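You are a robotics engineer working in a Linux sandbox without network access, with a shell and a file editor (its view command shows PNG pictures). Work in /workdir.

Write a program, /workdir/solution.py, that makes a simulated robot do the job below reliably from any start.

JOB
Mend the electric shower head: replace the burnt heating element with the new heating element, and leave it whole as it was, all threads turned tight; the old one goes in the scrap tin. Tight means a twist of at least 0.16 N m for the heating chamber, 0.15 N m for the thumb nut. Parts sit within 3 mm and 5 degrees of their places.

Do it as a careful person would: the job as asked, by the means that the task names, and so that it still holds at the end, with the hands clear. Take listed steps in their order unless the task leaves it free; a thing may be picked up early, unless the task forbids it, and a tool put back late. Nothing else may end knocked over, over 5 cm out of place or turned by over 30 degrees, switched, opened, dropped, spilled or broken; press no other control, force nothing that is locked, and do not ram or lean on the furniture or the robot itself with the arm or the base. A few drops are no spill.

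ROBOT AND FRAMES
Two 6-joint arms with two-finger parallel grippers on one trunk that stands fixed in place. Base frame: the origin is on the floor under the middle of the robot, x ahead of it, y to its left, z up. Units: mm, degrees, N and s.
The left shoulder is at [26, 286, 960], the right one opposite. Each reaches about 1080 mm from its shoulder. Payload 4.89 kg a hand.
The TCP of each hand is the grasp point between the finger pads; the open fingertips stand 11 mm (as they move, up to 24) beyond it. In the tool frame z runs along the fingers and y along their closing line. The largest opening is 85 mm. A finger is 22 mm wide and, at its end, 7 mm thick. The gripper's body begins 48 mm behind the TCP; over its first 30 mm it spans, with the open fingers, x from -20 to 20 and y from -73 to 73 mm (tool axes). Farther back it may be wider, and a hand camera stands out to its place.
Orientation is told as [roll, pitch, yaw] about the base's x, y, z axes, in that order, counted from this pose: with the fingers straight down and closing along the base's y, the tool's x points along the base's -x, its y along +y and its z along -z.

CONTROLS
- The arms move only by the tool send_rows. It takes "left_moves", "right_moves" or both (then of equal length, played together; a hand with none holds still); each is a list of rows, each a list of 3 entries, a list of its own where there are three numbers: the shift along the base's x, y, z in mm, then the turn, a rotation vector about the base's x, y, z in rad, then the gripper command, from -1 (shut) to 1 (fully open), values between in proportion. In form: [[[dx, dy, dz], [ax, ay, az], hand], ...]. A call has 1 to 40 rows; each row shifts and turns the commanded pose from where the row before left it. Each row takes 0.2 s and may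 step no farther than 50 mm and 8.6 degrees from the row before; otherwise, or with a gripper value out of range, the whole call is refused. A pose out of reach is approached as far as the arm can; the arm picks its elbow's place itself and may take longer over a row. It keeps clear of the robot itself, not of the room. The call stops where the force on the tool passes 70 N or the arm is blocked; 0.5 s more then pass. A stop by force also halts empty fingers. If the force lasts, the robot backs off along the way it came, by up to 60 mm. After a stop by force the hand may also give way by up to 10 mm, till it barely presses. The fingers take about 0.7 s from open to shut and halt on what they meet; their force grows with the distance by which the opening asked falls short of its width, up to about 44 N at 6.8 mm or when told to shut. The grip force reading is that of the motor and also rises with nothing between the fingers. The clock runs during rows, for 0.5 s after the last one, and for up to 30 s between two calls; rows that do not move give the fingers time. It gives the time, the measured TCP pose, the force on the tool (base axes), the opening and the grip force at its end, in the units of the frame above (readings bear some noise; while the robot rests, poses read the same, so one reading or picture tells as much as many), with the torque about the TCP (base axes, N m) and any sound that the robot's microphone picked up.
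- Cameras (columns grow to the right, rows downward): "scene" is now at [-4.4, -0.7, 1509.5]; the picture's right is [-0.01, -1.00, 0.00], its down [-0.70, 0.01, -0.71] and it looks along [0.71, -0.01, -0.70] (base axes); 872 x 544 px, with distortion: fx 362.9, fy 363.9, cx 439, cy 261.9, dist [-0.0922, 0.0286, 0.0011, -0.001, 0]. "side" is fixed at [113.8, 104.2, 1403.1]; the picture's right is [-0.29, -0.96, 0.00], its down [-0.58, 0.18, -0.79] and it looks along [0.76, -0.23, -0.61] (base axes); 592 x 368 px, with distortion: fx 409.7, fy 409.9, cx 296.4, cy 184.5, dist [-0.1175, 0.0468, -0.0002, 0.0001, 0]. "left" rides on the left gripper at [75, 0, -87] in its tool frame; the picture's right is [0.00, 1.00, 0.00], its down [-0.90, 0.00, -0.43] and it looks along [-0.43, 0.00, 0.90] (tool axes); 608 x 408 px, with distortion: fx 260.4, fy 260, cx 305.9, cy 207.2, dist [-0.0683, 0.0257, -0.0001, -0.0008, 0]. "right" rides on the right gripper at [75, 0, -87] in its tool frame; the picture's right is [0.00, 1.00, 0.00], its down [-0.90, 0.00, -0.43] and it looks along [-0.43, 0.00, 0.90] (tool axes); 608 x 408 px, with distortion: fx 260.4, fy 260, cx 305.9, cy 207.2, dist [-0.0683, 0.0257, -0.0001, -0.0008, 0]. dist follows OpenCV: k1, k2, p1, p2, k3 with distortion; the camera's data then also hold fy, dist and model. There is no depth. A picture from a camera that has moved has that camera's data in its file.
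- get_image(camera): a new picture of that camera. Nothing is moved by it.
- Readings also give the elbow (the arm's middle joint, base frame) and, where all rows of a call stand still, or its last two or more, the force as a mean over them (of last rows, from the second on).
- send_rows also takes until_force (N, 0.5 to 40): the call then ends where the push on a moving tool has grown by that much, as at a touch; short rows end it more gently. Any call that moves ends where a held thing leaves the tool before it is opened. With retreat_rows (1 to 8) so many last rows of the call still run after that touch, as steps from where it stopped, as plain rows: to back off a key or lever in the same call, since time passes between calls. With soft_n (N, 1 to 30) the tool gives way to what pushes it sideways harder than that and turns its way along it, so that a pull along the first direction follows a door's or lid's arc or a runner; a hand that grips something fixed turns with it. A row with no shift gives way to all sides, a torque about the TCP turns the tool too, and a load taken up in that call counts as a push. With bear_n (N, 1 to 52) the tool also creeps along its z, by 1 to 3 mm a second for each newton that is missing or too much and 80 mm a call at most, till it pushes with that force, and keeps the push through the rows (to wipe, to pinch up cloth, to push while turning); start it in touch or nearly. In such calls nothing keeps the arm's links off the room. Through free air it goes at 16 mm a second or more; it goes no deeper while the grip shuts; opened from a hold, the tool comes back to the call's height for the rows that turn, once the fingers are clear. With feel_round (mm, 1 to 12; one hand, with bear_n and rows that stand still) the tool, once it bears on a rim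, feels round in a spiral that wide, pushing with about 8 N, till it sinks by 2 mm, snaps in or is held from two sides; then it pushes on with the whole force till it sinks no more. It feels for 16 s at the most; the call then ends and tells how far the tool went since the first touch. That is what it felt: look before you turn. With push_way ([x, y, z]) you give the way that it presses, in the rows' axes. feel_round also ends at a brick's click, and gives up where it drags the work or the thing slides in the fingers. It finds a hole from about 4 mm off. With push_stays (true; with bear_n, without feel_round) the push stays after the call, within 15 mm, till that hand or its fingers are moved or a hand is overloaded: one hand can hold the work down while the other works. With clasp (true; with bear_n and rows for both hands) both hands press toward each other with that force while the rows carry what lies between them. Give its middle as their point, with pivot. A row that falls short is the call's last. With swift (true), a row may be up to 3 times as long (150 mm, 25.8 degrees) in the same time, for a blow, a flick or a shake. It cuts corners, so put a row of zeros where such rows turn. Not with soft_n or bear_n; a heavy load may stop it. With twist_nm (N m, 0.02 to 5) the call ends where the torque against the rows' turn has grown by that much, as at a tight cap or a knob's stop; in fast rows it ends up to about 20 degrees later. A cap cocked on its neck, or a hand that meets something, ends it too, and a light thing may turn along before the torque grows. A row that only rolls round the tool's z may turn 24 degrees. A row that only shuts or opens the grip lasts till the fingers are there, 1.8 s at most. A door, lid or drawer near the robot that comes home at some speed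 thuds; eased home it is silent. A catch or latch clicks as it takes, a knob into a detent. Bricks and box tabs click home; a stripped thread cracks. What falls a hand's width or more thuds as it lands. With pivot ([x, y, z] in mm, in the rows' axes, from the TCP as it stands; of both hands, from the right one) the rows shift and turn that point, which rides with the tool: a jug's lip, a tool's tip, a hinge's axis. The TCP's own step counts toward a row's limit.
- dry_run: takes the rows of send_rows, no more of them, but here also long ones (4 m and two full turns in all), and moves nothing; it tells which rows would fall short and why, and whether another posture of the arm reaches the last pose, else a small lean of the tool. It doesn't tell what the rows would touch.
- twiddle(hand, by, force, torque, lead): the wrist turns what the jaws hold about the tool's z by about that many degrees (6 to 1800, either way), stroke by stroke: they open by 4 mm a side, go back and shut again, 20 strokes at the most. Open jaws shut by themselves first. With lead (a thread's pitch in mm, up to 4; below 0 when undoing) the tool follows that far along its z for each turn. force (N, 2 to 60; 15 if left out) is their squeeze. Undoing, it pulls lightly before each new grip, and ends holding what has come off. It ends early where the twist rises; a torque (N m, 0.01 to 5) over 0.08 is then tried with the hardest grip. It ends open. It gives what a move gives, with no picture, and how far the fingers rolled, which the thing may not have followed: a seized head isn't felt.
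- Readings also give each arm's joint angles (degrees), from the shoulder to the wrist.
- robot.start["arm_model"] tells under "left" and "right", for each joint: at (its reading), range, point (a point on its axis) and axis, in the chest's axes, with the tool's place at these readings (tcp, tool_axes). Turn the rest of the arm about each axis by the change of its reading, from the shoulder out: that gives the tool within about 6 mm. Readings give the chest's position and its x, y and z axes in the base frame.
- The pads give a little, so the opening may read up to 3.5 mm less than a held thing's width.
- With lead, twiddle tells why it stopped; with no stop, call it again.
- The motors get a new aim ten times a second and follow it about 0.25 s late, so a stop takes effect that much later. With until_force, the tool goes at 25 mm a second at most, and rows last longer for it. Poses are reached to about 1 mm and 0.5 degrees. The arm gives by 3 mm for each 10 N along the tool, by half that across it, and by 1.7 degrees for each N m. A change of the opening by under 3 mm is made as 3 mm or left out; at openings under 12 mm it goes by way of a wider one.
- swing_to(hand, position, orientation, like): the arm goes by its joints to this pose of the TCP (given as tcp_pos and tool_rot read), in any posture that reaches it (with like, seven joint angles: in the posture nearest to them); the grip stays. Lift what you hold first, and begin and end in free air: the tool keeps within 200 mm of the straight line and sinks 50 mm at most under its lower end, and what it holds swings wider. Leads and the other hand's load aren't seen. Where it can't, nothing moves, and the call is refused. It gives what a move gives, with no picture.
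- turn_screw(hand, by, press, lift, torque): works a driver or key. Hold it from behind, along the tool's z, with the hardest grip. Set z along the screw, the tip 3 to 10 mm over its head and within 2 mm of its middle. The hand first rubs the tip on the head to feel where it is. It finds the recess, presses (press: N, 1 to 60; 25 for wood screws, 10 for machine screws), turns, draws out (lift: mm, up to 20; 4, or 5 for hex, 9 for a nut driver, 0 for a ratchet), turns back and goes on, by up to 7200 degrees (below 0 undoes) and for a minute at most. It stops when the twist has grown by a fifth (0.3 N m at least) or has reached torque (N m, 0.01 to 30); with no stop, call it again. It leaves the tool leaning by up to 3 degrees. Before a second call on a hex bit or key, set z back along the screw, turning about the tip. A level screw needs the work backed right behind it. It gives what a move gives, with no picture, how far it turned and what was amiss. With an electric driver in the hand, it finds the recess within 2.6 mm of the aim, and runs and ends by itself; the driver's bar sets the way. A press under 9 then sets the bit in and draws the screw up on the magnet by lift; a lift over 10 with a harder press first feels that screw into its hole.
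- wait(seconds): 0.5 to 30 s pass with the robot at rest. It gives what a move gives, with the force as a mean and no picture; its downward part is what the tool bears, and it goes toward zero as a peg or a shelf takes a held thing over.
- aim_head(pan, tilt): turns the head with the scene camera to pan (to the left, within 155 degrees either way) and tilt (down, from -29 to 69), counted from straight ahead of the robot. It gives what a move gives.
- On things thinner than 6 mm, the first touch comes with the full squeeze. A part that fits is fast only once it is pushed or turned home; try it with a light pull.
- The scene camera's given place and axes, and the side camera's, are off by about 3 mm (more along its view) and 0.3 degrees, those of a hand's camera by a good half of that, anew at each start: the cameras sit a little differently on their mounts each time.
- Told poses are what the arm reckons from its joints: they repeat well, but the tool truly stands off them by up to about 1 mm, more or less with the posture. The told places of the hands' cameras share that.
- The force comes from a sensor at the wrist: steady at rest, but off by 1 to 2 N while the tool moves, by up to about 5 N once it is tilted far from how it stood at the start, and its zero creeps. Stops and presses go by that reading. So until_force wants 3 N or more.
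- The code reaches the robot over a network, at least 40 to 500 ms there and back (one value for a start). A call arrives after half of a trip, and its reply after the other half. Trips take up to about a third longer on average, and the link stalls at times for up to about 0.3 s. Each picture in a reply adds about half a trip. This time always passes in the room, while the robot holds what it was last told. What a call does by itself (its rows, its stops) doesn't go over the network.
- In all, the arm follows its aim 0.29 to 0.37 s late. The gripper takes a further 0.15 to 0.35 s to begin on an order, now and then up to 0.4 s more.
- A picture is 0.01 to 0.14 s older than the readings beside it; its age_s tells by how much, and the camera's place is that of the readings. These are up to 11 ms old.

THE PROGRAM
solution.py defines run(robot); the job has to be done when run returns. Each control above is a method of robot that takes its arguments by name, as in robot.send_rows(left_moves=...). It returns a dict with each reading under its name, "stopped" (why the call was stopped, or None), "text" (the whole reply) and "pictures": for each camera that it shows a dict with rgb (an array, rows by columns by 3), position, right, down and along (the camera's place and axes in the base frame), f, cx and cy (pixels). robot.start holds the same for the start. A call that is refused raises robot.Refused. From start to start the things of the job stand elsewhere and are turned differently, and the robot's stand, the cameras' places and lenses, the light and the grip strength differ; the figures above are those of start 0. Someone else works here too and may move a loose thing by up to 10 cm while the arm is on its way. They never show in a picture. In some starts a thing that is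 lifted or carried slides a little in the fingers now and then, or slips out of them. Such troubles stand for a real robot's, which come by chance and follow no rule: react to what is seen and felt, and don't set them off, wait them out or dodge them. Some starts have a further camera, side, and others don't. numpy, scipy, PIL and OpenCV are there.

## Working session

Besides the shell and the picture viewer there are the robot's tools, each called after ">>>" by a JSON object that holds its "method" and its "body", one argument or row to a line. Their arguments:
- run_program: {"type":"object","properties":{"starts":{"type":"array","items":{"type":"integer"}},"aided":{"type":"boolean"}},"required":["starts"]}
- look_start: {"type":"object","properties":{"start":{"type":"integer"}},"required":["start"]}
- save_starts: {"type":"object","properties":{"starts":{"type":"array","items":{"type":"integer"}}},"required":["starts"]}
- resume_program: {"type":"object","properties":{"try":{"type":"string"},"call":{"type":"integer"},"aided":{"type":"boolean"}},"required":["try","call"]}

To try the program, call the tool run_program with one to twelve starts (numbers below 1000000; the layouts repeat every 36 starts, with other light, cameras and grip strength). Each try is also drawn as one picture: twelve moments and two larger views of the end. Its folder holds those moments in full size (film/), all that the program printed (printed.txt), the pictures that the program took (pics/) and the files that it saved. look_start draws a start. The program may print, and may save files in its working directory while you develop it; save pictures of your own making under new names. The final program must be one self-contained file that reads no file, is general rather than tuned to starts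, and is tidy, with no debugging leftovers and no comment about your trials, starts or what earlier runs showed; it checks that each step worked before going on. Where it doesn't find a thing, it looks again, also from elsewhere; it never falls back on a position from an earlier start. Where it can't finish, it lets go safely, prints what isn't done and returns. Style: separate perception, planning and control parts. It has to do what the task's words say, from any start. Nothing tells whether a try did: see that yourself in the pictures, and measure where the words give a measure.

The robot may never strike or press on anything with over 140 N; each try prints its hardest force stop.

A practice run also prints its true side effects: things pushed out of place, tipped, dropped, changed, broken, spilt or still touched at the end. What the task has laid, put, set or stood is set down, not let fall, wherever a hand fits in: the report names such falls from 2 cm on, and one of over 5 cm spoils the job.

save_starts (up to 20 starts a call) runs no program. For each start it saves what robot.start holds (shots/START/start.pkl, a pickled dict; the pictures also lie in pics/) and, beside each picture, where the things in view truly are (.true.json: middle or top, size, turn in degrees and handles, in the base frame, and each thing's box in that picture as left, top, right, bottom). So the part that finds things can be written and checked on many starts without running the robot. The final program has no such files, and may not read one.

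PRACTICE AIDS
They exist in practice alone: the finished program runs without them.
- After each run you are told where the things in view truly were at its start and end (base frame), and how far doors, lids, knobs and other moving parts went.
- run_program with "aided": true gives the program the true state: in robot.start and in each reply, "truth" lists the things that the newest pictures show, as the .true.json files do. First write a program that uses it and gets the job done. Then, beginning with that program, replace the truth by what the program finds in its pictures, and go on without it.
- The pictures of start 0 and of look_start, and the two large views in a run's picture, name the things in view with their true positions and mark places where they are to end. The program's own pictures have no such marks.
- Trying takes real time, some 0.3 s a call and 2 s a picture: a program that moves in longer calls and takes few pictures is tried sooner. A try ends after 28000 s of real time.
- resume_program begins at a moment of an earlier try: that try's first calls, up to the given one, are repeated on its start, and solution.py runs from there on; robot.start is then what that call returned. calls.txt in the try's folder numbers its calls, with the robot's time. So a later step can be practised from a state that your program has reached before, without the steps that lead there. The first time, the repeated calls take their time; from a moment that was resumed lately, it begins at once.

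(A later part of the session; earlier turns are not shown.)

```bash
cd /workdir; cat src/10_base.py src/20_things.py src/40_kin.py
```

```text
"""Mend the electric shower head: swap its burnt heating element for the new one.

The left hand holds the shower head by its inlet pipe. The right hand unscrews the thumb nut, lays
the loose parts out on the table, unscrews the heating chamber, swaps the elements and builds the
head up again. Units are mm, degrees, N and N m, in the robot's base frame.

Parts of this file: geometry, the things of the job, perception, planning, control, the job.
"""
from contextlib import suppress
from copy import copy
from dataclasses import dataclass, field, replace
from itertools import chain, product

import cv2
import numpy as np
from scipy import ndimage
from scipy.optimize import least_squares
from scipy.spatial.distance import cdist
from scipy.spatial.transform import Rotation

# ======================================================================================
# Geometry
# ======================================================================================

UP = np.array([0.0, 0.0, 1.0])
LEFTWARD = np.array([0.0, 1.0, 0.0])
FINGERS_DOWN = np.diag([-1.0, 1.0, -1.0])
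FINGER_WIDTH = 22.0
WRIST_RANGE = 166.0     # how far the last joint is turned either way


def turn(axis, degrees):
    """Rotation matrix about an axis."""
    axis = np.asarray(axis, float)
    return Rotation.from_rotvec(axis / np.linalg.norm(axis) * np.radians(degrees)).as_matrix()


def tool_axes(yaw, pitch=0.0, roll=0.0):
    """The tool's x, y and z axes (as columns) for an orientation as the robot tells it."""
    return Rotation.from_euler("xyz", [roll, pitch, yaw], degrees=True).as_matrix() @ FINGERS_DOWN


def heading(degrees):
    """Level unit vector (x, y)."""
    return np.array([np.cos(np.radians(degrees)), np.sin(np.radians(degrees))])


def bearing(vector):
    return float(np.degrees(np.arctan2(vector[1], vector[0])))


def wrap(degrees, period=360.0):
    return (degrees + period / 2) % period - period / 2


def at(xy, z):
    return np.array([xy[0], xy[1], z], float)


def distance(a, b):
    """Distance as seen from above."""
    return float(np.hypot(a[0] - b[0], a[1] - b[1]))


def ring(radius, z, count=24):
    angles = np.linspace(0, 2 * np.pi, count, endpoint=False)
    return np.stack([radius * np.cos(angles), radius * np.sin(angles), np.full(count, float(z))], 1)


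def grid(centre, half_x, half_y, step):
    x, y = np.meshgrid(np.arange(-half_x, half_x + 1e-6, step), np.arange(-half_y, half_y + 1e-6, step), indexing="ij")
    return np.stack([x + centre[0], y + centre[1]], -1)


def finger_reach(opening):
    """How far the fingertips stand beyond the TCP: they swing forward as they shut."""
    return float(np.sqrt(57.0 ** 2 - (opening / 2 - 5.4) ** 2) - 32.3)


@dataclass(frozen=True, eq=False)
class Pose:
    """Where the TCP is, and the tool's axes (as columns)."""
    position: np.ndarray
    axes: np.ndarray

    @classmethod
    def upright(cls, xy, z, yaw):
        return cls(at(xy, z), tool_axes(yaw))

    @property
    def yaw(self):
        return bearing(self.axes[:, 1]) - 90.0

    def point(self, local):
        return self.position + np.asarray(local, float) @ self.axes.T

    def local(self, point):
        return (point - self.position) @ self.axes

    def carrying(self, pose):
        """A pose that is given in this one's frame."""
        return Pose(self.point(pose.position), self.axes @ pose.axes)

    def shifted(self, shift):
        return Pose(self.position + shift, self.axes)

    def raised(self, height):
        return self.shifted(UP * height)

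    def at_least(self, z):
        """Raised to a level, unless it is higher."""
        return self.raised(max(z - self.position[2], 0.0))

    def advanced(self, length):
        """Shifted along the fingers."""
        return self.shifted(self.axes[:, 2] * length)

    def turned(self, axis, degrees, pivot):
        rotation = turn(axis, degrees)
        return Pose(pivot + rotation @ (self.position - pivot), rotation @ self.axes)


class Failure(Exception):
    """The job cannot be finished."""


class Setback(Exception):
    """Something was not as expected, and the step has to be tried afresh."""


class Blocked(Setback):
    """A hand did not get where it should."""


# ======================================================================================
# The things of the job
# ======================================================================================

TABLE_Z = 740.0
PIPE_HEIGHT, PIPE_RADIUS, PIPE_START, PIPE_END = 28.0, 10.5, 64.0, 106.0
PIPE_GRIP, PIPE_OPENING = 84.0, 40.0
BODY_RADIUS, BODY_HEIGHT = 50.0, 50.0
STUD_RADIUS, STUD_TOP = 4.0, 116.0
SOCKET_TOP, RING_TOP = 22.0, 26.0
FACE_ROOF = 32.0    # depth of the spray face's hollow
BLOCK_SIDE, BLOCK_BASE, BLOCK_STEP, BLOCK_TOP, ELEMENT_IN_BLOCK = 69.5, 8.0, 44.0, 20.0, 9.0
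TIN_LENGTH, TIN_WIDTH, TIN_RIM, TIN_FLOOR = 120.0, 90.0, 32.0, 3.5
CLUTTER_HEIGHT = 90.0
LEAFLET_AREA, LEAFLET_HEIGHT, LEAFLET_SLOPE = 200.0 ** 2, 275.0, 2.0     # it leans away from its front edge


@dataclass(frozen=True)
class Part:
    """A round part of the shower head. Heights are counted from its own foot."""
    name: str
    steps: tuple            # its outline, as (radius, from height, to height) of stacked cylinders
    seat: float             # height of its foot over the table when it is fitted
    width: float            # diameter where the fingers take it
    tips: float             # height of the fingertips when they hold it
    squeeze: float = 0.0    # opening asked of the fingers while they hold it
    pitch: float = 0.0      # of its thread
    thread: float = 0.0     # how far it rises before it leaves its thread
    pace: float = 0.0       # how far it is screwed on in one row
    least_twist: float = 0.0
    twist: float = 0.0      # what it is tightened to
    stands: bool = True     # on its own foot

    @property
    def radius(self):
        return max(step[0] for step in self.steps)

    @property
    def height(self):
        return max(step[2] for step in self.steps)

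    @property
    def hang(self):
        """How far its foot is beyond the TCP when it is held."""
        return self.tips + finger_reach(self.width)

    @property
    def on_its_side(self):
        """Its pose in the frame of a spot on which it lies."""
        radius, low, high = max(self.steps)
        return Pose(np.array([-(low + high) / 2, 0.0, radius]), turn(LEFTWARD, 90))

    @property
    def strokes(self):
        """How many strokes of the wrist are ample for its thread."""
        return int(self.thread / self.pitch * 180 / WRIST_RANGE) + 5


NUT = Part("thumb nut", ((12.8, 0, 14),), seat=106, width=25.3, tips=2.0,
           pitch=1.25, thread=8.0, pace=14.0, least_twist=0.15, twist=0.24)
SEAL = Part("seal ring", ((11.4, 0, 8),), seat=98, width=22.9, tips=2.0, squeeze=18.0)
FACE = Part("spray face", ((50, 0, 18), (47.5, 18, 36), (14.3, 36, 48)), seat=50, width=28.7, tips=38.5)
SIEVE = Part("sieve disc", ((32, 0, 3), (10.8, 3, 14)), seat=70, width=21.5, tips=5.5)
CHAMBER = Part("heating chamber", ((24, 0, 58), (STUD_RADIUS, 58, 104)), seat=12, width=47.5, tips=44.0,
               pitch=3.0, thread=6.0, pace=9.0, least_twist=0.16, twist=0.25)
OLD = Part("burnt heating element", ((7, 0, 9), (12.4, 9, 53)), seat=13, width=24.8, tips=38.0, stands=False)
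NEW = replace(OLD, name="new heating element")
PARTS = (NUT, SEAL, FACE, SIEVE, CHAMBER, OLD, NEW)


@dataclass(eq=False)
class Spot:
    """Where a thing is on the table, and how it is turned."""
    xy: np.ndarray
    yaw: float = 0.0
    lying: bool = False

    @property
    def pose(self):
        return Pose(at(self.xy, TABLE_Z), turn(UP, self.yaw))

    def point(self, along, across, height):
        return self.pose.point((along, across, height))

    def carries(self, pose, other):
        """What becomes of a pose that goes along with the thing to another spot."""
        return pose.turned(UP, other.yaw - self.yaw, self.pose.position).shifted(at(other.xy - self.xy, 0))

    def move_to(self, other):
        """Take another's place. Returns how far a point a hand's width from the middle has come by that, at most."""
        shift = distance(self.xy, other.xy) + abs(wrap(other.yaw - self.yaw))
        self.xy, self.yaw = other.xy, other.yaw
        return shift


@dataclass(eq=False)
class Grasp:
    """How a part sits in the fingers, with its foot at a point of the tool's frame."""
    part: Part
    foot: np.ndarray
    lean: float = 0.0       # how far the fingers point ahead of straight down while the part is upright
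    spin: float = 0.0       # the part's yaw less the tool's

    @classmethod
    def planned(cls, part, lean=0.0):
        """Upright fingers take a part in their middle, leaning ones nearer to their lower corner."""
        from_tips = (5.0 * np.sign(lean), 0.0, part.tips + FINGER_WIDTH / 2 * abs(np.sin(np.radians(lean))))
        return cls(part, UP * finger_reach(part.width) + turn(LEFTWARD, lean) @ from_tips, lean)

    def taken(self, tool, pose):
        """As it has come out for a part in a pose. The fingers centre it along their closing line only."""
        return replace(self, foot=tool.local(pose.position) * (1, 0, 1), spin=pose.yaw - tool.yaw)

    @property
    def in_hand(self):
        """The part's pose in the tool's frame."""
        return Pose(self.foot, turn(LEFTWARD, self.lean) @ FINGERS_DOWN)

    def pose(self, tool):
        """The part's own pose, for a pose of the tool."""
        return tool.carrying(self.in_hand)

    def around(self, pose, yaw):
        """The tool's pose, with some yaw, that holds the part in a pose."""
        axes = pose.axes @ turn(UP, bearing(at(heading(yaw + 90), 0) @ pose.axes) - 90) @ self.in_hand.axes.T
        return Pose(pose.position - axes @ self.foot, axes)

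    def upright(self, xy, height, yaw):
        """The tool's pose that stands the part upright with its foot so high over the table."""
        return self.around(Spot(xy).pose.raised(height), yaw)

    def balls(self):
        """Balls (x, y, z, radius in the tool's frame) that cover the part."""
        balls = []
        for radius, low, high in self.part.steps:
            size = min(radius, 8.0)
            for height in np.linspace(low + size, max(high - size, low + size), 1 + int((high - low) / 16)):
                balls += [(*centre, size + 1.0) for centre in self.in_hand.point(ring(radius - size, height, 1 + int(radius / 3)))]
        return np.array(balls)


@dataclass(eq=False)
class Layout:
    """All that is known of the table and the things on it. The head's yaw is the way its pipe points."""
    table: object = None
    head: Spot = None
    block: Spot = None
    tin: Spot = None
    fitted: list = field(default_factory=lambda: [OLD, CHAMBER, SIEVE, FACE, SEAL, NUT])
    laid: dict = field(default_factory=dict)
    in_block: list = field(default_factory=lambda: [NEW])
    in_tin: list = field(default_factory=list)

    @property
    def head_top(self):
        return max([BODY_HEIGHT] + [part.seat + part.height for part in self.fitted])

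    @property
    def tallest(self):
        """The height of the tallest thing that can be shifted on the table."""
        return max([self.head_top, ELEMENT_IN_BLOCK + NEW.height] + [part.height for part in self.laid])

    def has(self, part):
        """Whether it is known where a part rests."""
        return any(part in place for place in (self.fitted, self.laid, self.in_block, self.in_tin))

    def pose_of(self, part):
        """Of a part that is in the head, in the block or on the table."""
        if part in self.fitted:
            return self.head.pose.raised(part.seat)
        if part in self.in_block:
            return self.block.pose.raised(ELEMENT_IN_BLOCK)
        spot = self.laid[part]
        return spot.pose.carrying(part.on_its_side) if spot.lying else spot.pose

    def take(self, part):
        """Note that a part has been taken from where it rested."""
        self.laid.pop(part, None)
        for parts in (self.fitted, self.in_block):
            if part in parts:
                parts.remove(part)

    def map_clutter(self):
        self.table.sort_out([(self.head.xy, 125), (self.block.xy, 65), (self.tin.xy, 100)])

    def places(self, but=None):
        """Where the things stand that have been found."""
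        return [spot.xy for spot in (self.head, self.block, self.tin, *self.laid.values()) if spot and spot is not but]

    def obstacles(self, but=()):
        return np.concatenate([self.posts(but), self.table.clutter])

    def posts(self, but=()):
        """Upright cylinders (x, y, radius, top) that cover the things of the job, but for those named."""
        def stack(xy, foot, part):
            return [(*xy, radius, TABLE_Z + foot + high) for radius, _, high in part.steps if part not in but]

        def post(spot, along, across, radius, height):
            return (*spot.point(along, across, 0)[:2], radius, TABLE_Z + height)

        posts = []
        if "head" not in but:
            posts += [post(self.head, 0, 0, BODY_RADIUS, BODY_HEIGHT), post(self.head, -60, 0, 16, 36)]
            posts += [post(self.head, along, 0, 14, PIPE_HEIGHT + 13) for along in (56, 70, 84, 98) if "pipe" not in but]
            for part in self.fitted:
                posts += stack(self.head.xy, part.seat, part)
        for part, spot in self.laid.items():
            if not spot.lying:
                posts += stack(spot.xy, 0, part)
            elif part not in but:
                posts.append(post(spot, 0, 0, 0.75 * part.height, 2 * part.radius))
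        posts += [post(self.block, 0, 0, BLOCK_SIDE * 0.71, BLOCK_BASE), post(self.block, 0, 0, BLOCK_STEP * 0.71, BLOCK_TOP)]
        for part in self.in_block:
            posts += stack(self.block.xy, ELEMENT_IN_BLOCK, part)
        for side in (-0.5, 0.5):
            for share in np.linspace(-0.5, 0.5, 15):
                posts += [post(self.tin, share * TIN_LENGTH, side * TIN_WIDTH, 3, TIN_RIM),
                          post(self.tin, side * TIN_LENGTH, share * TIN_WIDTH, 3, TIN_RIM)]
        return np.array(posts)

# ======================================================================================
# Planning
# ======================================================================================

HEADROOM = 16.0     # kept between a hand, or what it holds, and a thing that it passes over
AMPLE = 50.0        # a gap so wide that a wider one is no better
CARRY_HEIGHT = STUD_TOP + HEADROOM + 4      # at which a held part's foot passes over all things
AT_EASE = np.array([4, 4, 14, 4, 4, 3])     # left of each joint's range in a pose that is aimed for
IN_PASSING = AT_EASE / 2


class Kinematics:
    """Closed-form model of one arm, in its elbow-up posture, and the balls that fill its shape."""

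    def __init__(self, start, hand):
        model = start["arm_model"][hand]
        points = np.array(model["point"], float)
        axes = np.array(model["axis"], float)
        self.side = 1.0 if hand == "right" else -1.0
        self.shoulder = points[0] + np.array(start["chest position"])
        across = axes[1]
        flat = points - np.outer(points @ across, across)
        tool_z = axes[6] * self.side
        self.upper = np.linalg.norm(flat[3] - flat[1])
        self.fore = np.linalg.norm(flat[4] - flat[3])
        self.wrist = abs((points[6] - points[5]) @ axes[5])
        self.flange = (np.array(model["tcp"]) - points[5]) @ tool_z
        self.offset = (points[5] - points[0]) @ across
        self.limits = np.array(model["range"], float)[[0, 1, 3, 4, 5, 6]]
        self.limits[4] = (18, 162)      # beyond these, two axes of the wrist come into line

    def solve(self, positions, axes):
        """Joint angles (n by 6) and the arm's joints in space for n poses; NaN where out of reach."""
        positions, axes = np.reshape(positions, (-1, 3)), np.reshape(axes, (-1, 3, 3))
        tool_x, tool_z = axes[:, :, 0], axes[:, :, 2]
        centre = positions - self.flange * tool_z
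        rel = centre - self.shoulder
        with np.errstate(invalid="ignore", divide="ignore"):
            swing = np.arctan2(rel[:, 1], rel[:, 0]) - np.arcsin(self.offset / np.hypot(rel[:, 0], rel[:, 1]))
            out = np.stack([np.cos(swing), np.sin(swing), 0 * swing], 1)
            across = np.cross(UP, out)
            link = np.cross(tool_z, across)
            link /= np.linalg.norm(link, axis=1, keepdims=True)
            knee = centre - self.wrist * link
            far, high = np.sum((knee - self.shoulder) * out, 1), knee[:, 2] - self.shoulder[2]
            bend = np.arccos((far ** 2 + high ** 2 - self.upper ** 2 - self.fore ** 2) / (2 * self.upper * self.fore))
            lift = np.arctan2(far, high) - np.arctan2(self.fore * np.sin(bend), self.upper + self.fore * np.cos(bend))
            nod = lift + bend - np.arctan2(-link[:, 2], np.sum(link * out, 1))
            lean = np.arccos(self.side * np.sum(tool_z * across, 1))
        roll = self.side * np.arctan2(np.sum(np.cross(-link, tool_x) * tool_z, 1), -np.sum(link * tool_x, 1))
        angles = np.degrees(np.stack([self.side * swing, lift, bend, nod, lean, roll], 1))
        elbow = self.shoulder + self.upper * (np.sin(lift)[:, None] * out + np.cos(lift)[:, None] * UP)
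        return angles, dict(across=across * self.side, elbow=elbow, knee=knee, link=link, centre=centre)

    def reaches(self, positions, axes, spare=AT_EASE):
        """Whether each pose is reached with every joint so far short of its end."""
        angles, _ = self.solve(positions, axes)
        with np.errstate(invalid="ignore"):
            return np.all((angles > self.limits[:, 0] + spare) & (angles < self.limits[:, 1] - spare), 1)

    def drawn_in(self, pose):
        """A pose shifted level toward the shoulder till it is reached; unchanged if that does not help."""
        shifts = np.outer(np.arange(0, 300, 4), at(heading(bearing(self.shoulder - pose.position)), 0))
        return pose.shifted(shifts[np.argmax(self.reaches(pose.position + shifts, [pose.axes] * len(shifts)))])

    def wrist_angle(self, pose):
        """The last joint's angle, counted as a turn about the tool's z."""
        return float(self.solve(pose.position, pose.axes)[0][0, 5] * self.side)

    def glide(self, start, goal, step):
        """Poses at even steps from one pose to another, rolling the way round that the last joint allows."""
        normal = np.cross(start.axes[:, 2], goal.axes[:, 2])
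        angle = np.arctan2(np.linalg.norm(normal), start.axes[:, 2] @ goal.axes[:, 2])
        swing = normal / max(np.linalg.norm(normal), 1e-9) * angle
        roll = bearing((start.axes.T @ Rotation.from_rotvec(-swing).as_matrix() @ goal.axes)[:, 0])
        roll += 360 * np.round(np.nan_to_num(self.wrist_angle(goal) - self.wrist_angle(start) - roll) / 360)
        shift = goal.position - start.position
        count = int(np.ceil(max(np.linalg.norm(shift) / step, np.hypot(np.degrees(angle), roll) / 8.3, 1)))
        return [Pose(start.position + shift * share,
                     Rotation.from_rotvec(swing * share).as_matrix() @ start.axes @ turn(UP, roll * share))
                for share in np.arange(1, count + 1) / count]

    def balls(self, positions, axes, opening, grasp=None):
        """Centres (n by m by 3) and radii (m) of balls that cover the arm, its hand and what it holds."""
        positions, axes = np.reshape(positions, (-1, 3)), np.reshape(axes, (-1, 3, 3))
        _, j = self.solve(positions, axes)
        tool_z, across = axes[:, :, 2], j["across"]
        links = [(self.shoulder + 138 * across, j["elbow"] + 138 * across, 62, 8),
                 (j["elbow"] + 150 * across, j["elbow"] - 20 * across, 84, 4),
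                 (j["elbow"] + 7 * across, j["knee"] - 127 * across, 46, 10),
                 (j["knee"] - 145 * across, j["knee"], 46, 5),
                 (j["knee"] - 25 * j["link"], j["centre"], 46, 4),
                 (j["centre"] - 25 * tool_z, j["centre"] + 95 * tool_z, 46, 4)]
        centres = [a + (b - a) * t for a, b, _, n in links for t in np.linspace(0, 1, n)]
        radii = [r for _, _, r, n in links for _ in range(n)]
        hand = np.concatenate([hand_balls(opening), grasp.balls()]) if grasp else hand_balls(opening)
        in_space = positions[:, None] + np.einsum("nij,mj->nmi", axes, hand[:, :3])
        return np.concatenate([np.stack(centres, 1), in_space], 1), np.concatenate([radii, hand[:, 3]])


def hand_balls(opening):
    """Balls (x, y, z, radius in the tool's frame) that cover the gripper and its camera."""
    half, tip = opening / 2, finger_reach(opening)
    balls = [(0, 0, -118, 42), (0, 0, -92, 40), (0, 0, -72, 28), (52, 0, -112, 20), (78, 0, -96, 24),
             (-42, -10, -118, 20), (-42, 10, -118, 20), (-42, -10, -98, 20), (-42, 10, -98, 20)]
    for side in (-1, 1):
        balls += [(x, side * (half + 4), tip - z, 7) for x in (-6, 6) for z in (6, 18, 30)]
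        balls += [(x, side * (half + 12), tip - 48, 14) for x in (-7, 7)]
        balls += [(0, side * (half * 0.5 + 36), -42, 17), (0, side * (half * 0.25 + 44), -68, 19)]
    return np.array(balls, float)
```

```bash
cd /workdir; cat src/45_plan.py
```

```text
def gaps_to_posts(centres, radii, posts):
    """For each pose, the least gap between its balls and some upright cylinders, or AMPLE if it is wider."""
    gaps, spans = np.full(len(centres), AMPLE), radii[:, None] + AMPLE
    lows, highs = centres.min(0, initial=np.inf) - spans, centres.max(0, initial=-np.inf) + spans
    for ball, radius, low, high in zip(centres.swapaxes(0, 1), radii, lows, highs):
        near = posts[np.all((posts[:, :2] + posts[:, 2:3] > low[:2]) & (posts[:, :2] - posts[:, 2:3] < high[:2]), 1) & (posts[:, 3] > low[2])]
        if len(near):
            aside, above = cdist(ball[:, :2], near[:, :2]) - near[:, 2], ball[:, 2:] - near[:, 3]
            gap = np.where((aside > 0) & (above > 0), np.sqrt(aside ** 2 + above ** 2), np.maximum(aside, above))
            gaps = np.minimum(gaps, gap.min(1) - radius)
    return gaps


def gaps_to_balls(centres, radii, other_centres, other_radii):
    gaps = cdist(centres.reshape(-1, 3), other_centres.reshape(-1, 3)).reshape(*centres.shape[:2], -1)
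    return (gaps - radii[:, None] - other_radii).min((1, 2))


def unpacked(poses):
    return np.array([pose.position for pose in poses]), np.array([pose.axes for pose in poses])


def stand_off(hold, share=1.0):
    """A pose on the left hand's line of approach to the pipe. At its far end, the hand is higher than the head."""
    return hold.advanced(-90 * share).raised(60 * share)


class Planner:
    """Chooses poses and ways that an arm reaches, and that keep it clear of the things and of the other arm."""
    ARM_GAP = 8.0       # wanted between the two arms on top of what is wanted between an arm and a thing

    def __init__(self, layout, arms):
        self.layout, self.left, self.right = layout, arms["left"], arms["right"]
        self.tried_places = []

    def outward(self, xy):
        """The way from the right shoulder to a place."""
        return bearing(xy - self.right.model.shoulder[:2])

    def in_reach(self, xy, height):
        """Whether the upright right hand gets so high over a place."""
        return bool(self.right.model.reaches(at(xy, TABLE_Z + height), tool_axes(self.outward(xy)))[0])

    def within_reach(self, xy, height):
        """The nearest place to another over which the upright right hand gets so high."""
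        return self.right.model.drawn_in(Pose.upright(xy, TABLE_Z + height, self.outward(xy))).position[:2]

    def gaps(self, arm, poses, opening, grasp=None, but=(), spare=AT_EASE):
        """The room round the arm, and round what it holds, in each pose; far below zero if out of reach."""
        positions, axes = unpacked(poses)
        gaps = np.full(len(poses), -999.0)
        good = arm.model.reaches(positions, axes, spare)
        if good.any():
            centres, radii = arm.model.balls(positions[good], axes[good], opening, grasp)
            other = self.left if arm is self.right else self.right
            gaps[good] = np.minimum(gaps_to_posts(centres, radii, self.layout.obstacles(but)),
                                    gaps_to_balls(centres, radii, *other.balls()) - self.ARM_GAP)
        return gaps

    def ways(self, arm, goal, grasp):
        """Ways to a pose, as their corners, the lowest first. A long way leads over all that can be shifted."""
        start = arm.pose
        if distance(start.position, goal.position) < 25:
            yield [goal]
        over_all = TABLE_Z + self.layout.tallest + HEADROOM + (grasp.foot[2] if grasp else finger_reach(0))
        for z in np.arange(over_all, TABLE_Z + 380, 20.0):
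            up, over = start.at_least(z), goal.at_least(z)
            for between in ([], [Pose(up.position, goal.axes)], [Pose(over.position, start.axes)]):
                yield [arm.model.drawn_in(corner) for corner in (up, *between, over)] + [goal]

    def route(self, arm, goal, grasp=None, wanted=14.0):
        """Corners of a way through free air to a pose, or None."""
        start = arm.pose
        at_start, at_goal = self.gaps(arm, [start, goal], arm.opening, grasp, spare=IN_PASSING)
        for least in (wanted, wanted / 3) if at_goal > 0 else ():
            for corners in self.ways(arm, goal, grasp):
                poses = [pose for a, b in zip([start] + corners, corners) for pose in arm.model.glide(a, b, 12.0)]
                from_ends = cdist([pose.position for pose in poses], [start.position, goal.position])
                needed = np.minimum((0.1 * from_ends + (max(at_start, -30), at_goal)).min(1) - 1, least)
                if np.all(self.gaps(arm, poses, arm.opening, grasp, spare=IN_PASSING) >= needed):
                    return corners
        return None

    def best_yaw(self, poses_at, opening, grasp=None, but=(), yaws=None, prefer=None):
        """The right hand's yaw whose poses, as poses_at(yaw) gives them, leave room, near a preferred one; and that room."""
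        prefer = self.right.pose.yaw if prefer is None else prefer
        yaws = prefer + np.arange(-180.0, 180.0, 15.0) if yaws is None else np.asarray(yaws, float)
        poses = [pose for yaw in yaws for pose in poses_at(yaw)]
        gaps = self.gaps(self.right, poses, opening, grasp, but).reshape(len(yaws), -1).min(1)
        best = np.argmax(np.minimum(gaps, 16.0) - np.abs(wrap(yaws - prefer)) / 45.0)
        return float(yaws[best]), float(gaps[best])

    def way_to_take(self, part, lying, prefer):
        """The grasp and the yaw to take a part with, and the room that they leave. Upright fingers are preferred."""
        pose = self.layout.pose_of(part)
        if lying:
            options = [(lean, [pose.yaw + 180 * (lean < 0)]) for lean in (60.0, -60.0, 78.0, -78.0)]
        else:
            options = [(lean, None) for lean in (0.0, 15.0, 25.0, 35.0)]
        found = []
        for lean, yaws in options:
            grasp = Grasp.planned(part, lean)
            yaw, room = self.best_yaw(lambda yaw: [grasp.around(pose.raised(lift), yaw) for lift in (0, 20, 40, CARRY_HEIGHT)],
                                      self.right.opening, but=(part,), yaws=yaws, prefer=prefer)
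            found.append((min(room, 16.0) - 14.0 * bool(lean), grasp, yaw, room))
        return max(found, key=lambda entry: entry[0])[1:]

    def turned_back(self, xy):
        """The yaw from which the upright right hand has most room to turn clockwise over a place."""
        pose = Pose.upright(xy, TABLE_Z + STUD_TOP, self.outward(xy))
        return pose.yaw + self.right.model.wrist_angle(pose) + WRIST_RANGE

    def lookout(self, xy, side, grasp):
        """A pose from which the right hand's camera sees a place from above and from some side, or None."""
        yaw = self.outward(xy) + side
        poses = [Pose.upright(xy - back * heading(yaw), TABLE_Z + height, yaw)
                 for back in (30, 90, 150, 210) for height in (220, 280)]
        gaps = self.gaps(self.right, poses, self.right.opening, grasp)
        return next((pose for pose, gap in zip(poses, gaps) if gap > 20), None)

    def waiting_pose(self, grasp):
        """A pose of the right hand over the head."""
        xy, z = self.layout.head.xy, TABLE_Z + CARRY_HEIGHT + (grasp.foot[2] if grasp else finger_reach(0))
        yaw, _ = self.best_yaw(lambda yaw: [Pose.upright(xy, z, yaw)], self.right.opening, grasp)
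        return Pose.upright(xy, z, yaw)

    def work_poses(self):
        """Poses of the right hand that span its work at the head."""
        grasp = Grasp.planned(CHAMBER)
        return [grasp.upright(self.layout.head.xy, CHAMBER.seat + lift, yaw) for lift in (0, 50, 100) for yaw in range(0, 360, 20)]

    def hold_poses(self, right_poses):
        """Poses in which the left hand takes the pipe and leaves room for some poses of the right hand, the best first."""
        head, model = self.layout.head, self.left.model
        pipe, across, grip = at(heading(head.yaw), 0), at(heading(head.yaw + 90), 0), head.point(PIPE_GRIP, 0, PIPE_HEIGHT)
        options = list(product(range(-12, 66, 4), range(-48, 49, 8), (0, 180)))
        poses = [Pose.upright(grip, grip[2] + 13.0, head.yaw + flip).turned(across, lean, grip).turned(pipe, roll, grip)
                 for lean, roll, flip in options]
        ways = [stand_off(pose, share) for share in (0, 0.15, 0.3, 0.5, 1) for pose in poses]
        good = np.flatnonzero(model.reaches(*unpacked(ways), AT_EASE * (1, 1, 1, 1, 1, 4)).reshape(5, -1).all(0))
        balls, radii = model.balls(*unpacked(ways), PIPE_OPENING)
        balls, posts = balls.reshape(5, len(poses), -1, 3)[:, good], self.layout.obstacles(but=("pipe",))
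        right_balls, right_radii = self.right.model.balls(*unpacked(right_poses), CHAMBER.width + 16)
        to_things = np.min([gaps_to_posts(stage, radii, posts) for stage in balls], 0)
        to_table = (balls[..., 2] - radii).min((0, 2)) - TABLE_Z
        found = []
        for index in np.flatnonzero((to_things > 4) & (to_table > 1)):
            to_right = gaps_to_balls(balls[::2, index], radii, right_balls, np.tile(right_radii, len(right_poses))).min()
            lean, roll, _ = options[good[index]]
            if to_right > 8:
                room = min(to_things[index], 18) + min(to_table[index], 8) + min(to_right, 26)
                found.append((room - abs(roll) / 5 - abs(lean - 50) / 10, poses[good[index]]))
        return [pose for _, pose in sorted(found, key=lambda pair: -pair[0])]

    def can_work(self):
        """Whether both hands can do their share where the head is."""
        return self.in_reach(self.layout.head.xy, CARRY_HEIGHT + FACE.hang) and bool(self.hold_poses(self.work_poses()))

    def work_spot(self, hold):
        """The nearest spot at which both hands can work on the head, and to which the left one can slide it from a hold."""
        layout, there = self.layout, copy(self)
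        others, changes = layout.obstacles(but=("head",)), product(grid((0, 0), 90, 90, 15).reshape(-1, 2), (0, -12, 12, -24, 24))
        for shift, turn_by in sorted(changes, key=lambda change: np.linalg.norm(change[0]) + 1.5 * abs(change[1])):
            spot = Spot(layout.head.xy + shift, layout.head.yaw + turn_by)
            there.layout, end = replace(layout, head=spot), layout.head.carries(hold, spot)
            outline = spot.pose.point([(0, 0, 0), (-60, 0, 0), (PIPE_GRIP, 0, 0)])
            if (gaps_to_posts(outline[None], np.array([BODY_RADIUS, 16, 24]), others)[0] > 8 and layout.table.room_at(spot.xy)[0] > 60
                    and there.gaps(self.left, [stand_off(end, share) for share in (0, 0.3, 1)], PIPE_OPENING, but=("pipe",)).min() > 3
                    and there.can_work()):
                return spot
        raise Failure("there is no place at which both hands reach the shower head")

    def can_leave(self, rest):
        """Whether the right arm is out of the left one's way from the pipe to its rest."""
        left, away = self.left, stand_off(self.left.aim)
        way = left.model.glide(left.aim, away, 20.0) + left.model.glide(away, rest, 40.0)
        centres, radii = left.model.balls(*unpacked(way), PIPE_OPENING)
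        return np.nanmin(gaps_to_balls(centres, radii, *self.right.balls())) > 20

    def way_to_pipe(self, right_poses):
        """The best pose to hold the pipe in, and the left hand's way to its stand-off."""
        for pose in self.hold_poses(right_poses):
            corners = self.route(self.left, stand_off(pose), wanted=35.0)
            if corners:
                return pose, corners
        raise Failure("the left hand cannot reach the shower head's pipe")

    def resting_place(self, grasp):
        """A free spot near the head, not tried before and off the way to its pipe, with the yaw to set a part down in."""
        part, head = grasp.part, self.layout.head
        places = grid(head.xy, 324, 324, 12).reshape(-1, 2)
        kept_free = [(*xy, 10) for xy in self.tried_places + [head.point(along, 0, 0)[:2] for along in (120, 150, 180)]]
        posts = np.concatenate([self.layout.obstacles()[:, :3], kept_free])
        room = np.minimum((cdist(places, posts[:, :2]) - posts[:, 2]).min(1), self.layout.table.room_at(places) - 15)
        reach = np.linalg.norm(places - self.right.model.shoulder[:2], axis=1)
        cost = np.linalg.norm(places - head.xy, axis=1) + np.maximum(reach - 820, 0)
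        for margin, wanted in ((42, 15), (30, 10), (18, 6)):
            free = np.flatnonzero(room > part.radius + margin)
            for xy in places[free[np.argsort(cost[free])]][:250]:
                def column(yaw):
                    return [grasp.upright(xy, lift, yaw) for lift in (0, 40, 80, CARRY_HEIGHT)]

                if self.in_reach(xy, CARRY_HEIGHT + part.hang + 1):
                    yaw, gap = self.best_yaw(column, part.width + 26, grasp)
                    if gap > wanted:
                        self.tried_places.append(xy)
                        return Spot(xy, yaw)
        raise Failure(f"there is no free place for the {part.name}")

    def tin_pose(self, grasp):
        """A pose that lays the held element, leaning far over, on the tin's floor."""
        tin, found = self.layout.tin, []
        for lean, way, flip in product(range(20, 56, 5), range(-90, 91, 15), (0, 180)):
            outward = self.outward(tin.xy) + way
            foot = at(tin.xy + 18 * heading(outward), TABLE_Z + TIN_FLOOR + 6)
            pose = grasp.around(Pose(foot, turn(UP, outward) @ turn(LEFTWARD, -lean)), outward + flip)
            gap = self.gaps(self.right, [pose, pose.raised(35), pose.raised(70)], grasp.part.width + 14, grasp).min()
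            found.append((min(gap, 14.0) * 2 - abs(lean - 40) / 2 - abs(way) / 15 - flip / 90, gap, pose))
        _, gap, pose = max(found, key=lambda entry: entry[0])
        if gap < 1:
            raise Blocked("the scrap tin is out of reach")
        return pose
```

```bash
cd /workdir; cat src/50_control.py
```

```text
# ======================================================================================
# Control
# ======================================================================================

class Arm:
    """Moves one arm and its fingers, and gives its readings."""
    GIVE = 0.3      # mm for each N along the tool
    SLACK = 1.3     # how far the measured pose may be from the commanded one in free air

    def __init__(self, rig, hand):
        self.rig, self.hand = rig, hand
        self.model = Kinematics(rig.readings, hand)
        self.aim, self.asked = self.pose, self.opening
        self.held_width = None
        self.idle_lift = self.idle_twist = 0.0

    def _reading(self, name):
        return self.rig.readings[f"{self.hand}_{name}"]

    @property
    def pose(self):
        return Pose(np.array(self._reading("tcp_pos"), float), tool_axes(*self._reading("tool_rot")[::-1]))

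    @property
    def opening(self):
        return float(self._reading("gripper_width"))

    @property
    def lift(self):
        """The upward force on the tool."""
        return self._reading("wrist_force")[2] - self.idle_lift

    @property
    def twist(self):
        """The torque on the tool about the vertical."""
        return self._reading("ft_torque")[2] - self.idle_twist

    def tare(self):
        """Take the force and torque in free air as zero."""
        self.rest()
        self.idle_lift, self.idle_twist = self._reading("wrist_force")[2], self._reading("ft_torque")[2]

    def balls(self):
        centres, radii = self.model.balls(self.pose.position, self.pose.axes, self.opening)
        return centres[0], radii

    def send(self, steps, still=0, **options):
        """Run steps of (shift, rotation vector), then rest for some rows. Returns why it stopped, or None."""
        fingers = float(np.clip(self.asked / 42.5 - 1, -1, 1))
        steps = list(steps) + [(np.zeros(3), np.zeros(3))] * still
        for first in range(0, len(steps), 40):
            batch = steps[first:first + 40]
            rows = [[shift.tolist(), rotation.tolist(), fingers] for shift, rotation in batch]
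            reply = self.rig.call("send_rows", **{f"{self.hand}_moves": rows}, **options)
            stopped = reply["stopped"] or next((name for name in reply if "out of reach" in name), None)
            self._note(batch, stopped, options)
            if self.held_width and not self._holds(self.held_width):
                self.held_width = None
                raise Setback(f"what the {self.hand} hand held has slipped out")
            if stopped:
                return stopped
        return None

    def _note(self, steps, stopped, options):
        """Keep track of the commanded pose, which the measured one follows only roughly."""
        start, seen = self.aim, self.pose
        for shift, rotation in steps:
            self.aim = Pose(self.aim.position + shift, Rotation.from_rotvec(rotation).as_matrix() @ self.aim.axes)
        line = self.aim.position - start.position
        if stopped and "row's line" in stopped and line.any():
            self.aim = start.shifted(line * ((seen.position - start.position) @ line) / (line @ line))
        elif stopped or not self.held_width and np.linalg.norm(seen.position - self.aim.position) > self.SLACK:
            self.aim = seen
        elif "bear_n" in options:
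            self.aim = self.aim.raised(seen.position[2] - self.GIVE * options["bear_n"] - self.aim.position[2])

    def follow(self, poses, **options):
        steps = [(b.position - a.position, Rotation.from_matrix(b.axes @ a.axes.T).as_rotvec())
                 for a, b in zip([self.aim] + poses, poses)]
        return self.send(steps, **options)

    def move(self, corners, step=45.0):
        """Go through free air along straight lines, pausing at each corner."""
        poses, here = [], self.aim
        for corner in corners:
            if np.linalg.norm(corner.position - here.position) + 100 * np.abs(corner.axes - here.axes).max() > 0.3:
                poses += ([here] if poses else []) + self.model.glide(here, corner, step)
                here = corner
        stopped = self.follow(poses)
        if not stopped and np.linalg.norm(self.pose.position - here.position) > self.SLACK:
            self.aim = self.pose
            stopped = self.follow(self.model.glide(self.aim, here, step))
        if stopped:
            raise Blocked(f"the {self.hand} hand was stopped on its way")

    def feel(self, goal, force, step=5.0):
        """Go slowly toward a pose, and tell whether something was touched on the way."""
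        return bool(self.follow(self.model.glide(self.aim, goal, step), until_force=force))

    def nudge(self, height, step=1.5, still=2):
        """Raise (or lower) the commanded pose, whatever load the tool bears."""
        count = max(int(np.ceil(abs(height) / step)), 1)
        self.send([(UP * height / count, np.zeros(3))] * count, still)

    def ease(self):
        """Rise or sink till the tool hardly pushes or pulls."""
        for _ in range(5):
            if abs(self.lift) > 2.0:
                self.nudge(1.4 * self.GIVE * self.lift, 3.0, 3)

    def untwist(self):
        """Turn till the tool hardly twists."""
        self.rest()
        for _ in range(8):
            if abs(self.twist) > 0.06:
                self.roll(1.5 * np.sign(self.twist), still=3)

    def tug(self):
        """Pull lightly at what the fingers hold, and tell whether it is fast."""
        start = self.pose.position[2]
        for _ in range(8):
            self.nudge(1.5, still=3)
            if self.lift < -3.5:
                self.ease()
                return True
            if self.pose.position[2] > start + 3.5:
                break
        return False

    def roll(self, degrees, rise=0.0, step=22.0, **options):
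        """Turn the upright tool about the vertical, anticlockwise as seen from above. Returns why it stopped, or None."""
        count = max(int(np.ceil(abs(degrees) / step)), 1)
        return self.send([(UP * rise / count, UP * np.radians(degrees) / count)] * count, **options)

    def roll_room(self):
        """How far the upright tool can still turn clockwise (below zero) and anticlockwise."""
        wrist = self.model.wrist_angle(self.pose)
        return wrist - WRIST_RANGE, wrist + WRIST_RANGE

    def rest(self):
        """Stand still for a moment, so that the force readings are steady."""
        self.send([], still=3)

    def open(self, opening):
        self.asked, self.held_width = min(opening, 85.0), None
        if abs(self.opening - self.asked) > 2:
            self.send([], still=2)

    def grip(self, width, squeeze=0.0):
        """Shut the fingers, and tell whether they hold something of that width."""
        self.asked = squeeze
        self.send([], still=2)
        self.held_width = width if self._holds(width) else None
        return bool(self.held_width)

    def _holds(self, width):
        return max(width - 4.5, self.asked + 1.2) < self.opening < width + 2.5


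class Rig:
    """The robot, with its latest readings, its arms and its cameras."""

    def __init__(self, robot):
        self.robot, self.readings = robot, dict(robot.start)
        self.arms = {hand: Arm(self, hand) for hand in ("left", "right")}
        self.mount = np.zeros(6)
        self.heard = ""

    def call(self, control, **arguments):
        reply = getattr(self.robot, control)(**arguments)
        self.readings.update(reply)
        self.heard += str(reply.get("heard") or "")
        return reply

    def view(self, camera, picture):
        arms = {hand: (arm.pose, arm.opening, *arm.balls()) for hand, arm in self.arms.items()}
        view = View(picture, arms, camera if camera in arms else None)
        return view.correct(self.mount) if camera == "right" else view

    def first_views(self):
        return [self.view(camera, picture) for camera, picture in self.robot.start["pictures"].items()]

    def look(self, camera):
        return self.view(camera, self.call("get_image", camera=camera)["pictures"][camera])

    def face(self, xy):
        """Turn the scene camera toward a place on the table."""
        sight = at(xy, TABLE_Z) - self.robot.start["pictures"]["scene"]["position"]
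        self.call("aim_head", pan=bearing(sight), tilt=min(bearing((np.hypot(*sight[:2]), -sight[2])), 65.0))
```

```bash
cd /workdir; sed -n 1,290p src/60_job.py
```

```text
# ======================================================================================
# The job
# ======================================================================================

class Bench:
    """The robot at its table: it gets the hands about, and keeps track of where the things are."""
    LEFT_REST = Pose.upright((450, 420), 1080, 0)
    OVERVIEW = 305.0    # height of the TCP over the table at which the hand passes over everything
    HOVER = 42.0        # height of the TCP over a thing that is looked at

    def __init__(self, robot):
        self.rig = Rig(robot)
        self.left, self.right = self.rig.arms["left"], self.rig.arms["right"]
        self.layout = Layout(TableMap())
        self.planner = Planner(self.layout, self.rig.arms)
        self.grasp = None
        self.attempt = 0

    # ---- getting about ----

    def go(self, goal):
        """Take the right hand, with what it holds, through free air to a pose."""
        corners = self.planner.route(self.right, goal, self.grasp)
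        if corners is None:
            raise Blocked("the right hand has no free way")
        self.right.move(corners, 32.0 if self.grasp else 45.0)

    def go_left(self, goal):
        """Take the left hand to a pose high over the table."""
        self.left.move(self.planner.route(self.left, goal, wanted=35.0) or [goal])

    def rise(self, height, step=15.0):
        """Take the right hand straight up to a height over the table."""
        self.right.move([self.right.aim.at_least(TABLE_Z + height)], step)

    def foot_height(self):
        """Of the held part, over the table."""
        return self.right.pose.point(self.grasp.foot)[2] - TABLE_Z

    def hold_head(self):
        """Take the head by its pipe, while the right hand's camera watches from above."""
        before, pose = copy(self.layout.head), self.near_pipe(self.planner.work_poses())
        self.close_on_pipe(self.see_head(self.look()) and before.carries(pose, self.layout.head))

    def shift_head(self):
        """Slide the head to where both hands can work on it, with the right hand out of the way."""
        head, left = self.layout.head, self.left
        self.go(self.planner.lookout(self.layout.tin.xy, 0, self.grasp) or self.right.aim)
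        pose = self.near_pipe([self.right.pose])
        spot = self.planner.work_spot(pose)
        self.close_on_pipe(pose)
        left.move([head.carries(left.aim, spot)], 4.0)
        head.move_to(spot)
        self.release_head()

    def near_pipe(self, right_poses):
        """Bring the open left hand near the pipe, and give the pose to take it in."""
        self.left.open(PIPE_OPENING)
        pose, corners = self.planner.way_to_pipe(right_poses)
        self.left.move(corners)
        return pose

    def close_on_pipe(self, pose):
        if not pose or self.left.feel(pose, 12.0) or not self.left.grip(2 * PIPE_RADIUS):
            self.release_head()
            self.seek_head()
            raise Setback("the shower head's pipe was not where it had been")

    def release_head(self):
        """Let go of the pipe, and take the left hand away. Its way is free while the right hand is over the head."""
        left = self.left
        if left.held_width or left.opening < PIPE_OPENING:
            left.open(PIPE_OPENING)
        if left.pose.position[2] < TABLE_Z + STUD_TOP + HEADROOM:
            if not self.planner.can_leave(self.LEFT_REST):
                with suppress(Blocked):
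                    self.go(self.planner.waiting_pose(self.grasp))
            left.move([stand_off(left.aim)], 15.0)
        self.go_left(self.LEFT_REST)

    # ---- looking ----

    def look(self):
        """A view from the right hand. It also tells how a held part sits in the fingers."""
        view = self.rig.look("right")
        if self.grasp:
            self.grasp = find_held(view, self.grasp) or self.grasp
            return view.past(self.grasp)
        return view

    def views_of(self, xy, sides):
        """Views of a place from above, from one side after another."""
        for side in sides:
            pose = self.planner.lookout(xy, side, self.grasp)
            if pose and self.planner.route(self.right, pose, self.grasp):
                self.go(pose)
                yield self.look()

    def seek(self, name, near, find):
        """Look for a thing round a place, and then all over the table; find(view, tiles) gives its spot or None."""
        tiles = self.layout.table.tiles()
        elsewhere = sorted(self.layout.table.tiles(4 * TILE), key=lambda xy: distance(xy, near))
        for count, xy in enumerate([near, near] + elsewhere):
            if count == 1:
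                self.release_head()
            for view in self.views_of(xy, ((0, 100, -100), (180, 50, -50), (0,))[min(count, 2)]):
                spot = find(view, tiles[np.linalg.norm(tiles - xy, axis=1) < (150 if count == 0 else 220)])
                if spot:
                    return spot
        raise Failure(f"the {name} is nowhere to be seen")

    def seek_thing(self, name, shape, spot):
        others = self.layout.places(but=spot)
        spot.move_to(self.seek(name, spot.xy, lambda view, tiles: find_within([view], shape, tiles, others)))

    def seek_head(self):
        head, fitted = self.layout.head, self.layout.fitted
        head.move_to(self.seek("shower head", head.xy, lambda view, tiles: find_head(view, tiles, fitted)))

    def seek_part(self, part, near):
        """Find a part that is somewhere on the table. What one view shows, another has to bear out."""
        def find(view, tiles):
            first = find_part(view.between(self.layout.posts()), part, tiles)
            for other in self.views_of(first.xy, (-70, 70, 180, -30, 30)) if first else ():
                second = find_part(other.between(self.layout.posts()), part, [first.xy])
                if second and distance(first.xy, second.xy) < 10:
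                    return second
            return None

        self.layout.take(part)
        self.layout.laid[part] = self.seek(part.name, near, find)

    def see_head(self, view):
        """Correct the head's place, and tell whether it is seen there."""
        seen = find_near(view, with_pipe(self.layout.fitted), self.layout.head)
        if seen:
            self.layout.head.move_to(seen)
        return bool(seen)

    def hover(self, shape, spot, pose_over):
        """Bring the right hand over a thing, correct its place, and tell whether it is seen there."""
        for _ in range(3):
            self.go(pose_over())
            seen = find_near(self.look(), shape, spot)
            if not seen or spot.move_to(seen) < 5.0:
                return bool(seen)
        return False

    def survey(self):
        """Find the table and the things on it."""
        layout, table = self.layout, self.layout.table
        views = self.rig.first_views()
        table.add(views)
        head = find_within(views, head_shape(layout.fitted), table.tiles())
        middle = head.xy if head else table.tiles().mean(0)
        outward = self.planner.outward(middle)
        self.left.move([self.LEFT_REST])
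        self.right.move([Pose.upright(middle - 130 * heading(outward), TABLE_Z + self.OVERVIEW, outward)])
        self.rig.face(middle)
        views += [self.rig.look("scene"), self.look()]
        table.add(views[-2:])
        layout.head = find_within(views, head_shape(layout.fitted), table.tiles()) or Spot(middle)
        layout.block = find_within(views, BLOCK, table.tiles(), layout.places()) or Spot(middle)
        layout.tin = find_within(views, TIN, table.tiles(), layout.places()) or Spot(middle)
        layout.map_clutter()
        self.seek_head()
        self.measure_head()
        self.seek_thing("spare element", BLOCK, layout.block)
        self.seek_thing("scrap tin", TIN, layout.tin)
        layout.map_clutter()

    def measure_head(self):
        """Look at the head from all round, which also tells how the camera sits on the hand."""
        layout, head, views = self.layout, self.layout.head, []
        over, middle = self.planner.within_reach(head.xy, 225), self.planner.outward(head.xy) - 10
        for height, side in ((220, -45), (220, 135), (160, 45), (160, -135)):
            self.go(Pose.upright(over, TABLE_Z + height, middle + side))
            views.append(self.look())
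        layout.table.add(views)
        views = [view for view in views if self.see_head(view)]
        if len(views) < 3:
            raise Setback("the shower head was not seen from all round")
        spot, self.rig.mount = calibrate(views, head, layout.fitted)
        head.move_to(spot)

    def see_in_tin(self):
        """Whether something lies in the scrap tin, as seen from where the hand is or else from other sides."""
        tin = self.layout.tin
        for view in chain([self.look()], self.views_of(tin.xy, (0, 60, -60))):
            seen = find_near(view, TIN, tin)
            if seen and lies_in_tin(view, seen):
                return True
        return False

    def locate(self, part):
        """Find a part that has got away below the right hand."""
        layout, xy = self.layout, self.right.pose.position[:2]
        if distance(xy, layout.head.xy) < 30 and find_seated(self.look(), layout.head, part) is not None:
            layout.fitted.append(part)
        elif part is NEW and distance(xy, layout.block.xy) < 30 and find_near(self.look(), SPARE, layout.block):
            layout.in_block.append(part)
        elif part is OLD and distance(xy, layout.tin.xy) < 150 and self.see_in_tin():
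            layout.in_tin.append(part)
        else:
            self.seek_part(part, xy)


class Repair(Bench):
    """Takes the shower head apart, swaps the element and builds the head up again."""
    TRIES = 6
    MEETING = Spot(np.array([660.0, -80.0])).pose.raised(280.0)     # where one hand passes a part to the other
    SPOTS_CLOSE_BY = sorted(grid((0, 0), 1.8, 1.8, 0.9).reshape(-1, 2), key=np.linalg.norm)[:21]

    def run(self):
        outer = (NUT, SEAL, FACE, SIEVE, CHAMBER)
        steps = ([("take off", part, self.lay_aside) for part in outer]
                 + [("scrap", OLD, self.scrap), ("plug in", NEW, self.plug_in)]
                 + [("put back", part, self.put_on) for part in reversed(outer)])
        try:
            self.persist(self.survey)
            while steps:
                self.persist(self.bring, *steps[0][1:])
                steps.pop(0)
        except Exception as error:
            print(f"Stopped: {error}. Not done: " + ", ".join(f"{verb} the {part.name}" for verb, part, _ in steps) + ".")
        self.withdraw()

    def persist(self, step, *arguments):
        """Do a step, and after a setback do it afresh."""
        setback = None
        for self.attempt in range(self.TRIES):
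            try:
                if setback:
                    self.get_clear(isinstance(setback, Blocked))
                return step(*arguments)
            except Setback as error:
                print(f"Setback: {error}.")
                setback = error
        raise Failure(setback)

    def get_clear(self, blocked):
        """Lift the right hand clear, with a part only if that is loose. If a way was blocked, clear the left hand away."""
        right = self.right
        if self.grasp and (not right.held_width or self.grasp.part in self.layout.fitted):
            right.open(self.grasp.part.width + 16)
            self.grasp = None
        self.rise(self.layout.tallest + HEADROOM + (self.grasp.foot[2] if self.grasp else self.HOVER))
        if blocked:
            self.release_head()

    def withdraw(self):
        """Put down what is still held, and take both hands clear."""
        with suppress(Exception):
            self.get_clear(False)
            if self.grasp:
                self.lay_aside(self.grasp.part)
        with suppress(Exception):
            if self.right.held_width:
                self.right.feel(self.right.aim.raised(-self.foot_height() - 5), 4.0)
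                self.let_go(self.layout.tallest)
        with suppress(Exception):
            self.release_head()
        with suppress(Exception):
            self.rise(220.0)

    def bring(self, part, deliver):
        """Take a part from wherever it is, and deliver it."""
        layout = self.layout
        if not self.grasp and not layout.has(part):
            self.locate(part)
        if part in layout.fitted:
            self.take_off(part)
        elif part in layout.laid or part in layout.in_block:
            self.pick_up(part)
        if self.grasp and abs(self.grasp.lean) > 45:
            self.stand_up(part)
        while self.grasp and self.grasp.lean:
            self.lay_aside(part)
            self.pick_up(part)
        if self.grasp:
            deliver(part)

    # ---- taking and letting go ----

    def close_on(self, grasp, pose):
        """Go down round a part that is in some pose, and take it."""
        right, part = self.right, grasp.part
        if right.feel(grasp.around(pose, right.aim.yaw), 8.0):
```

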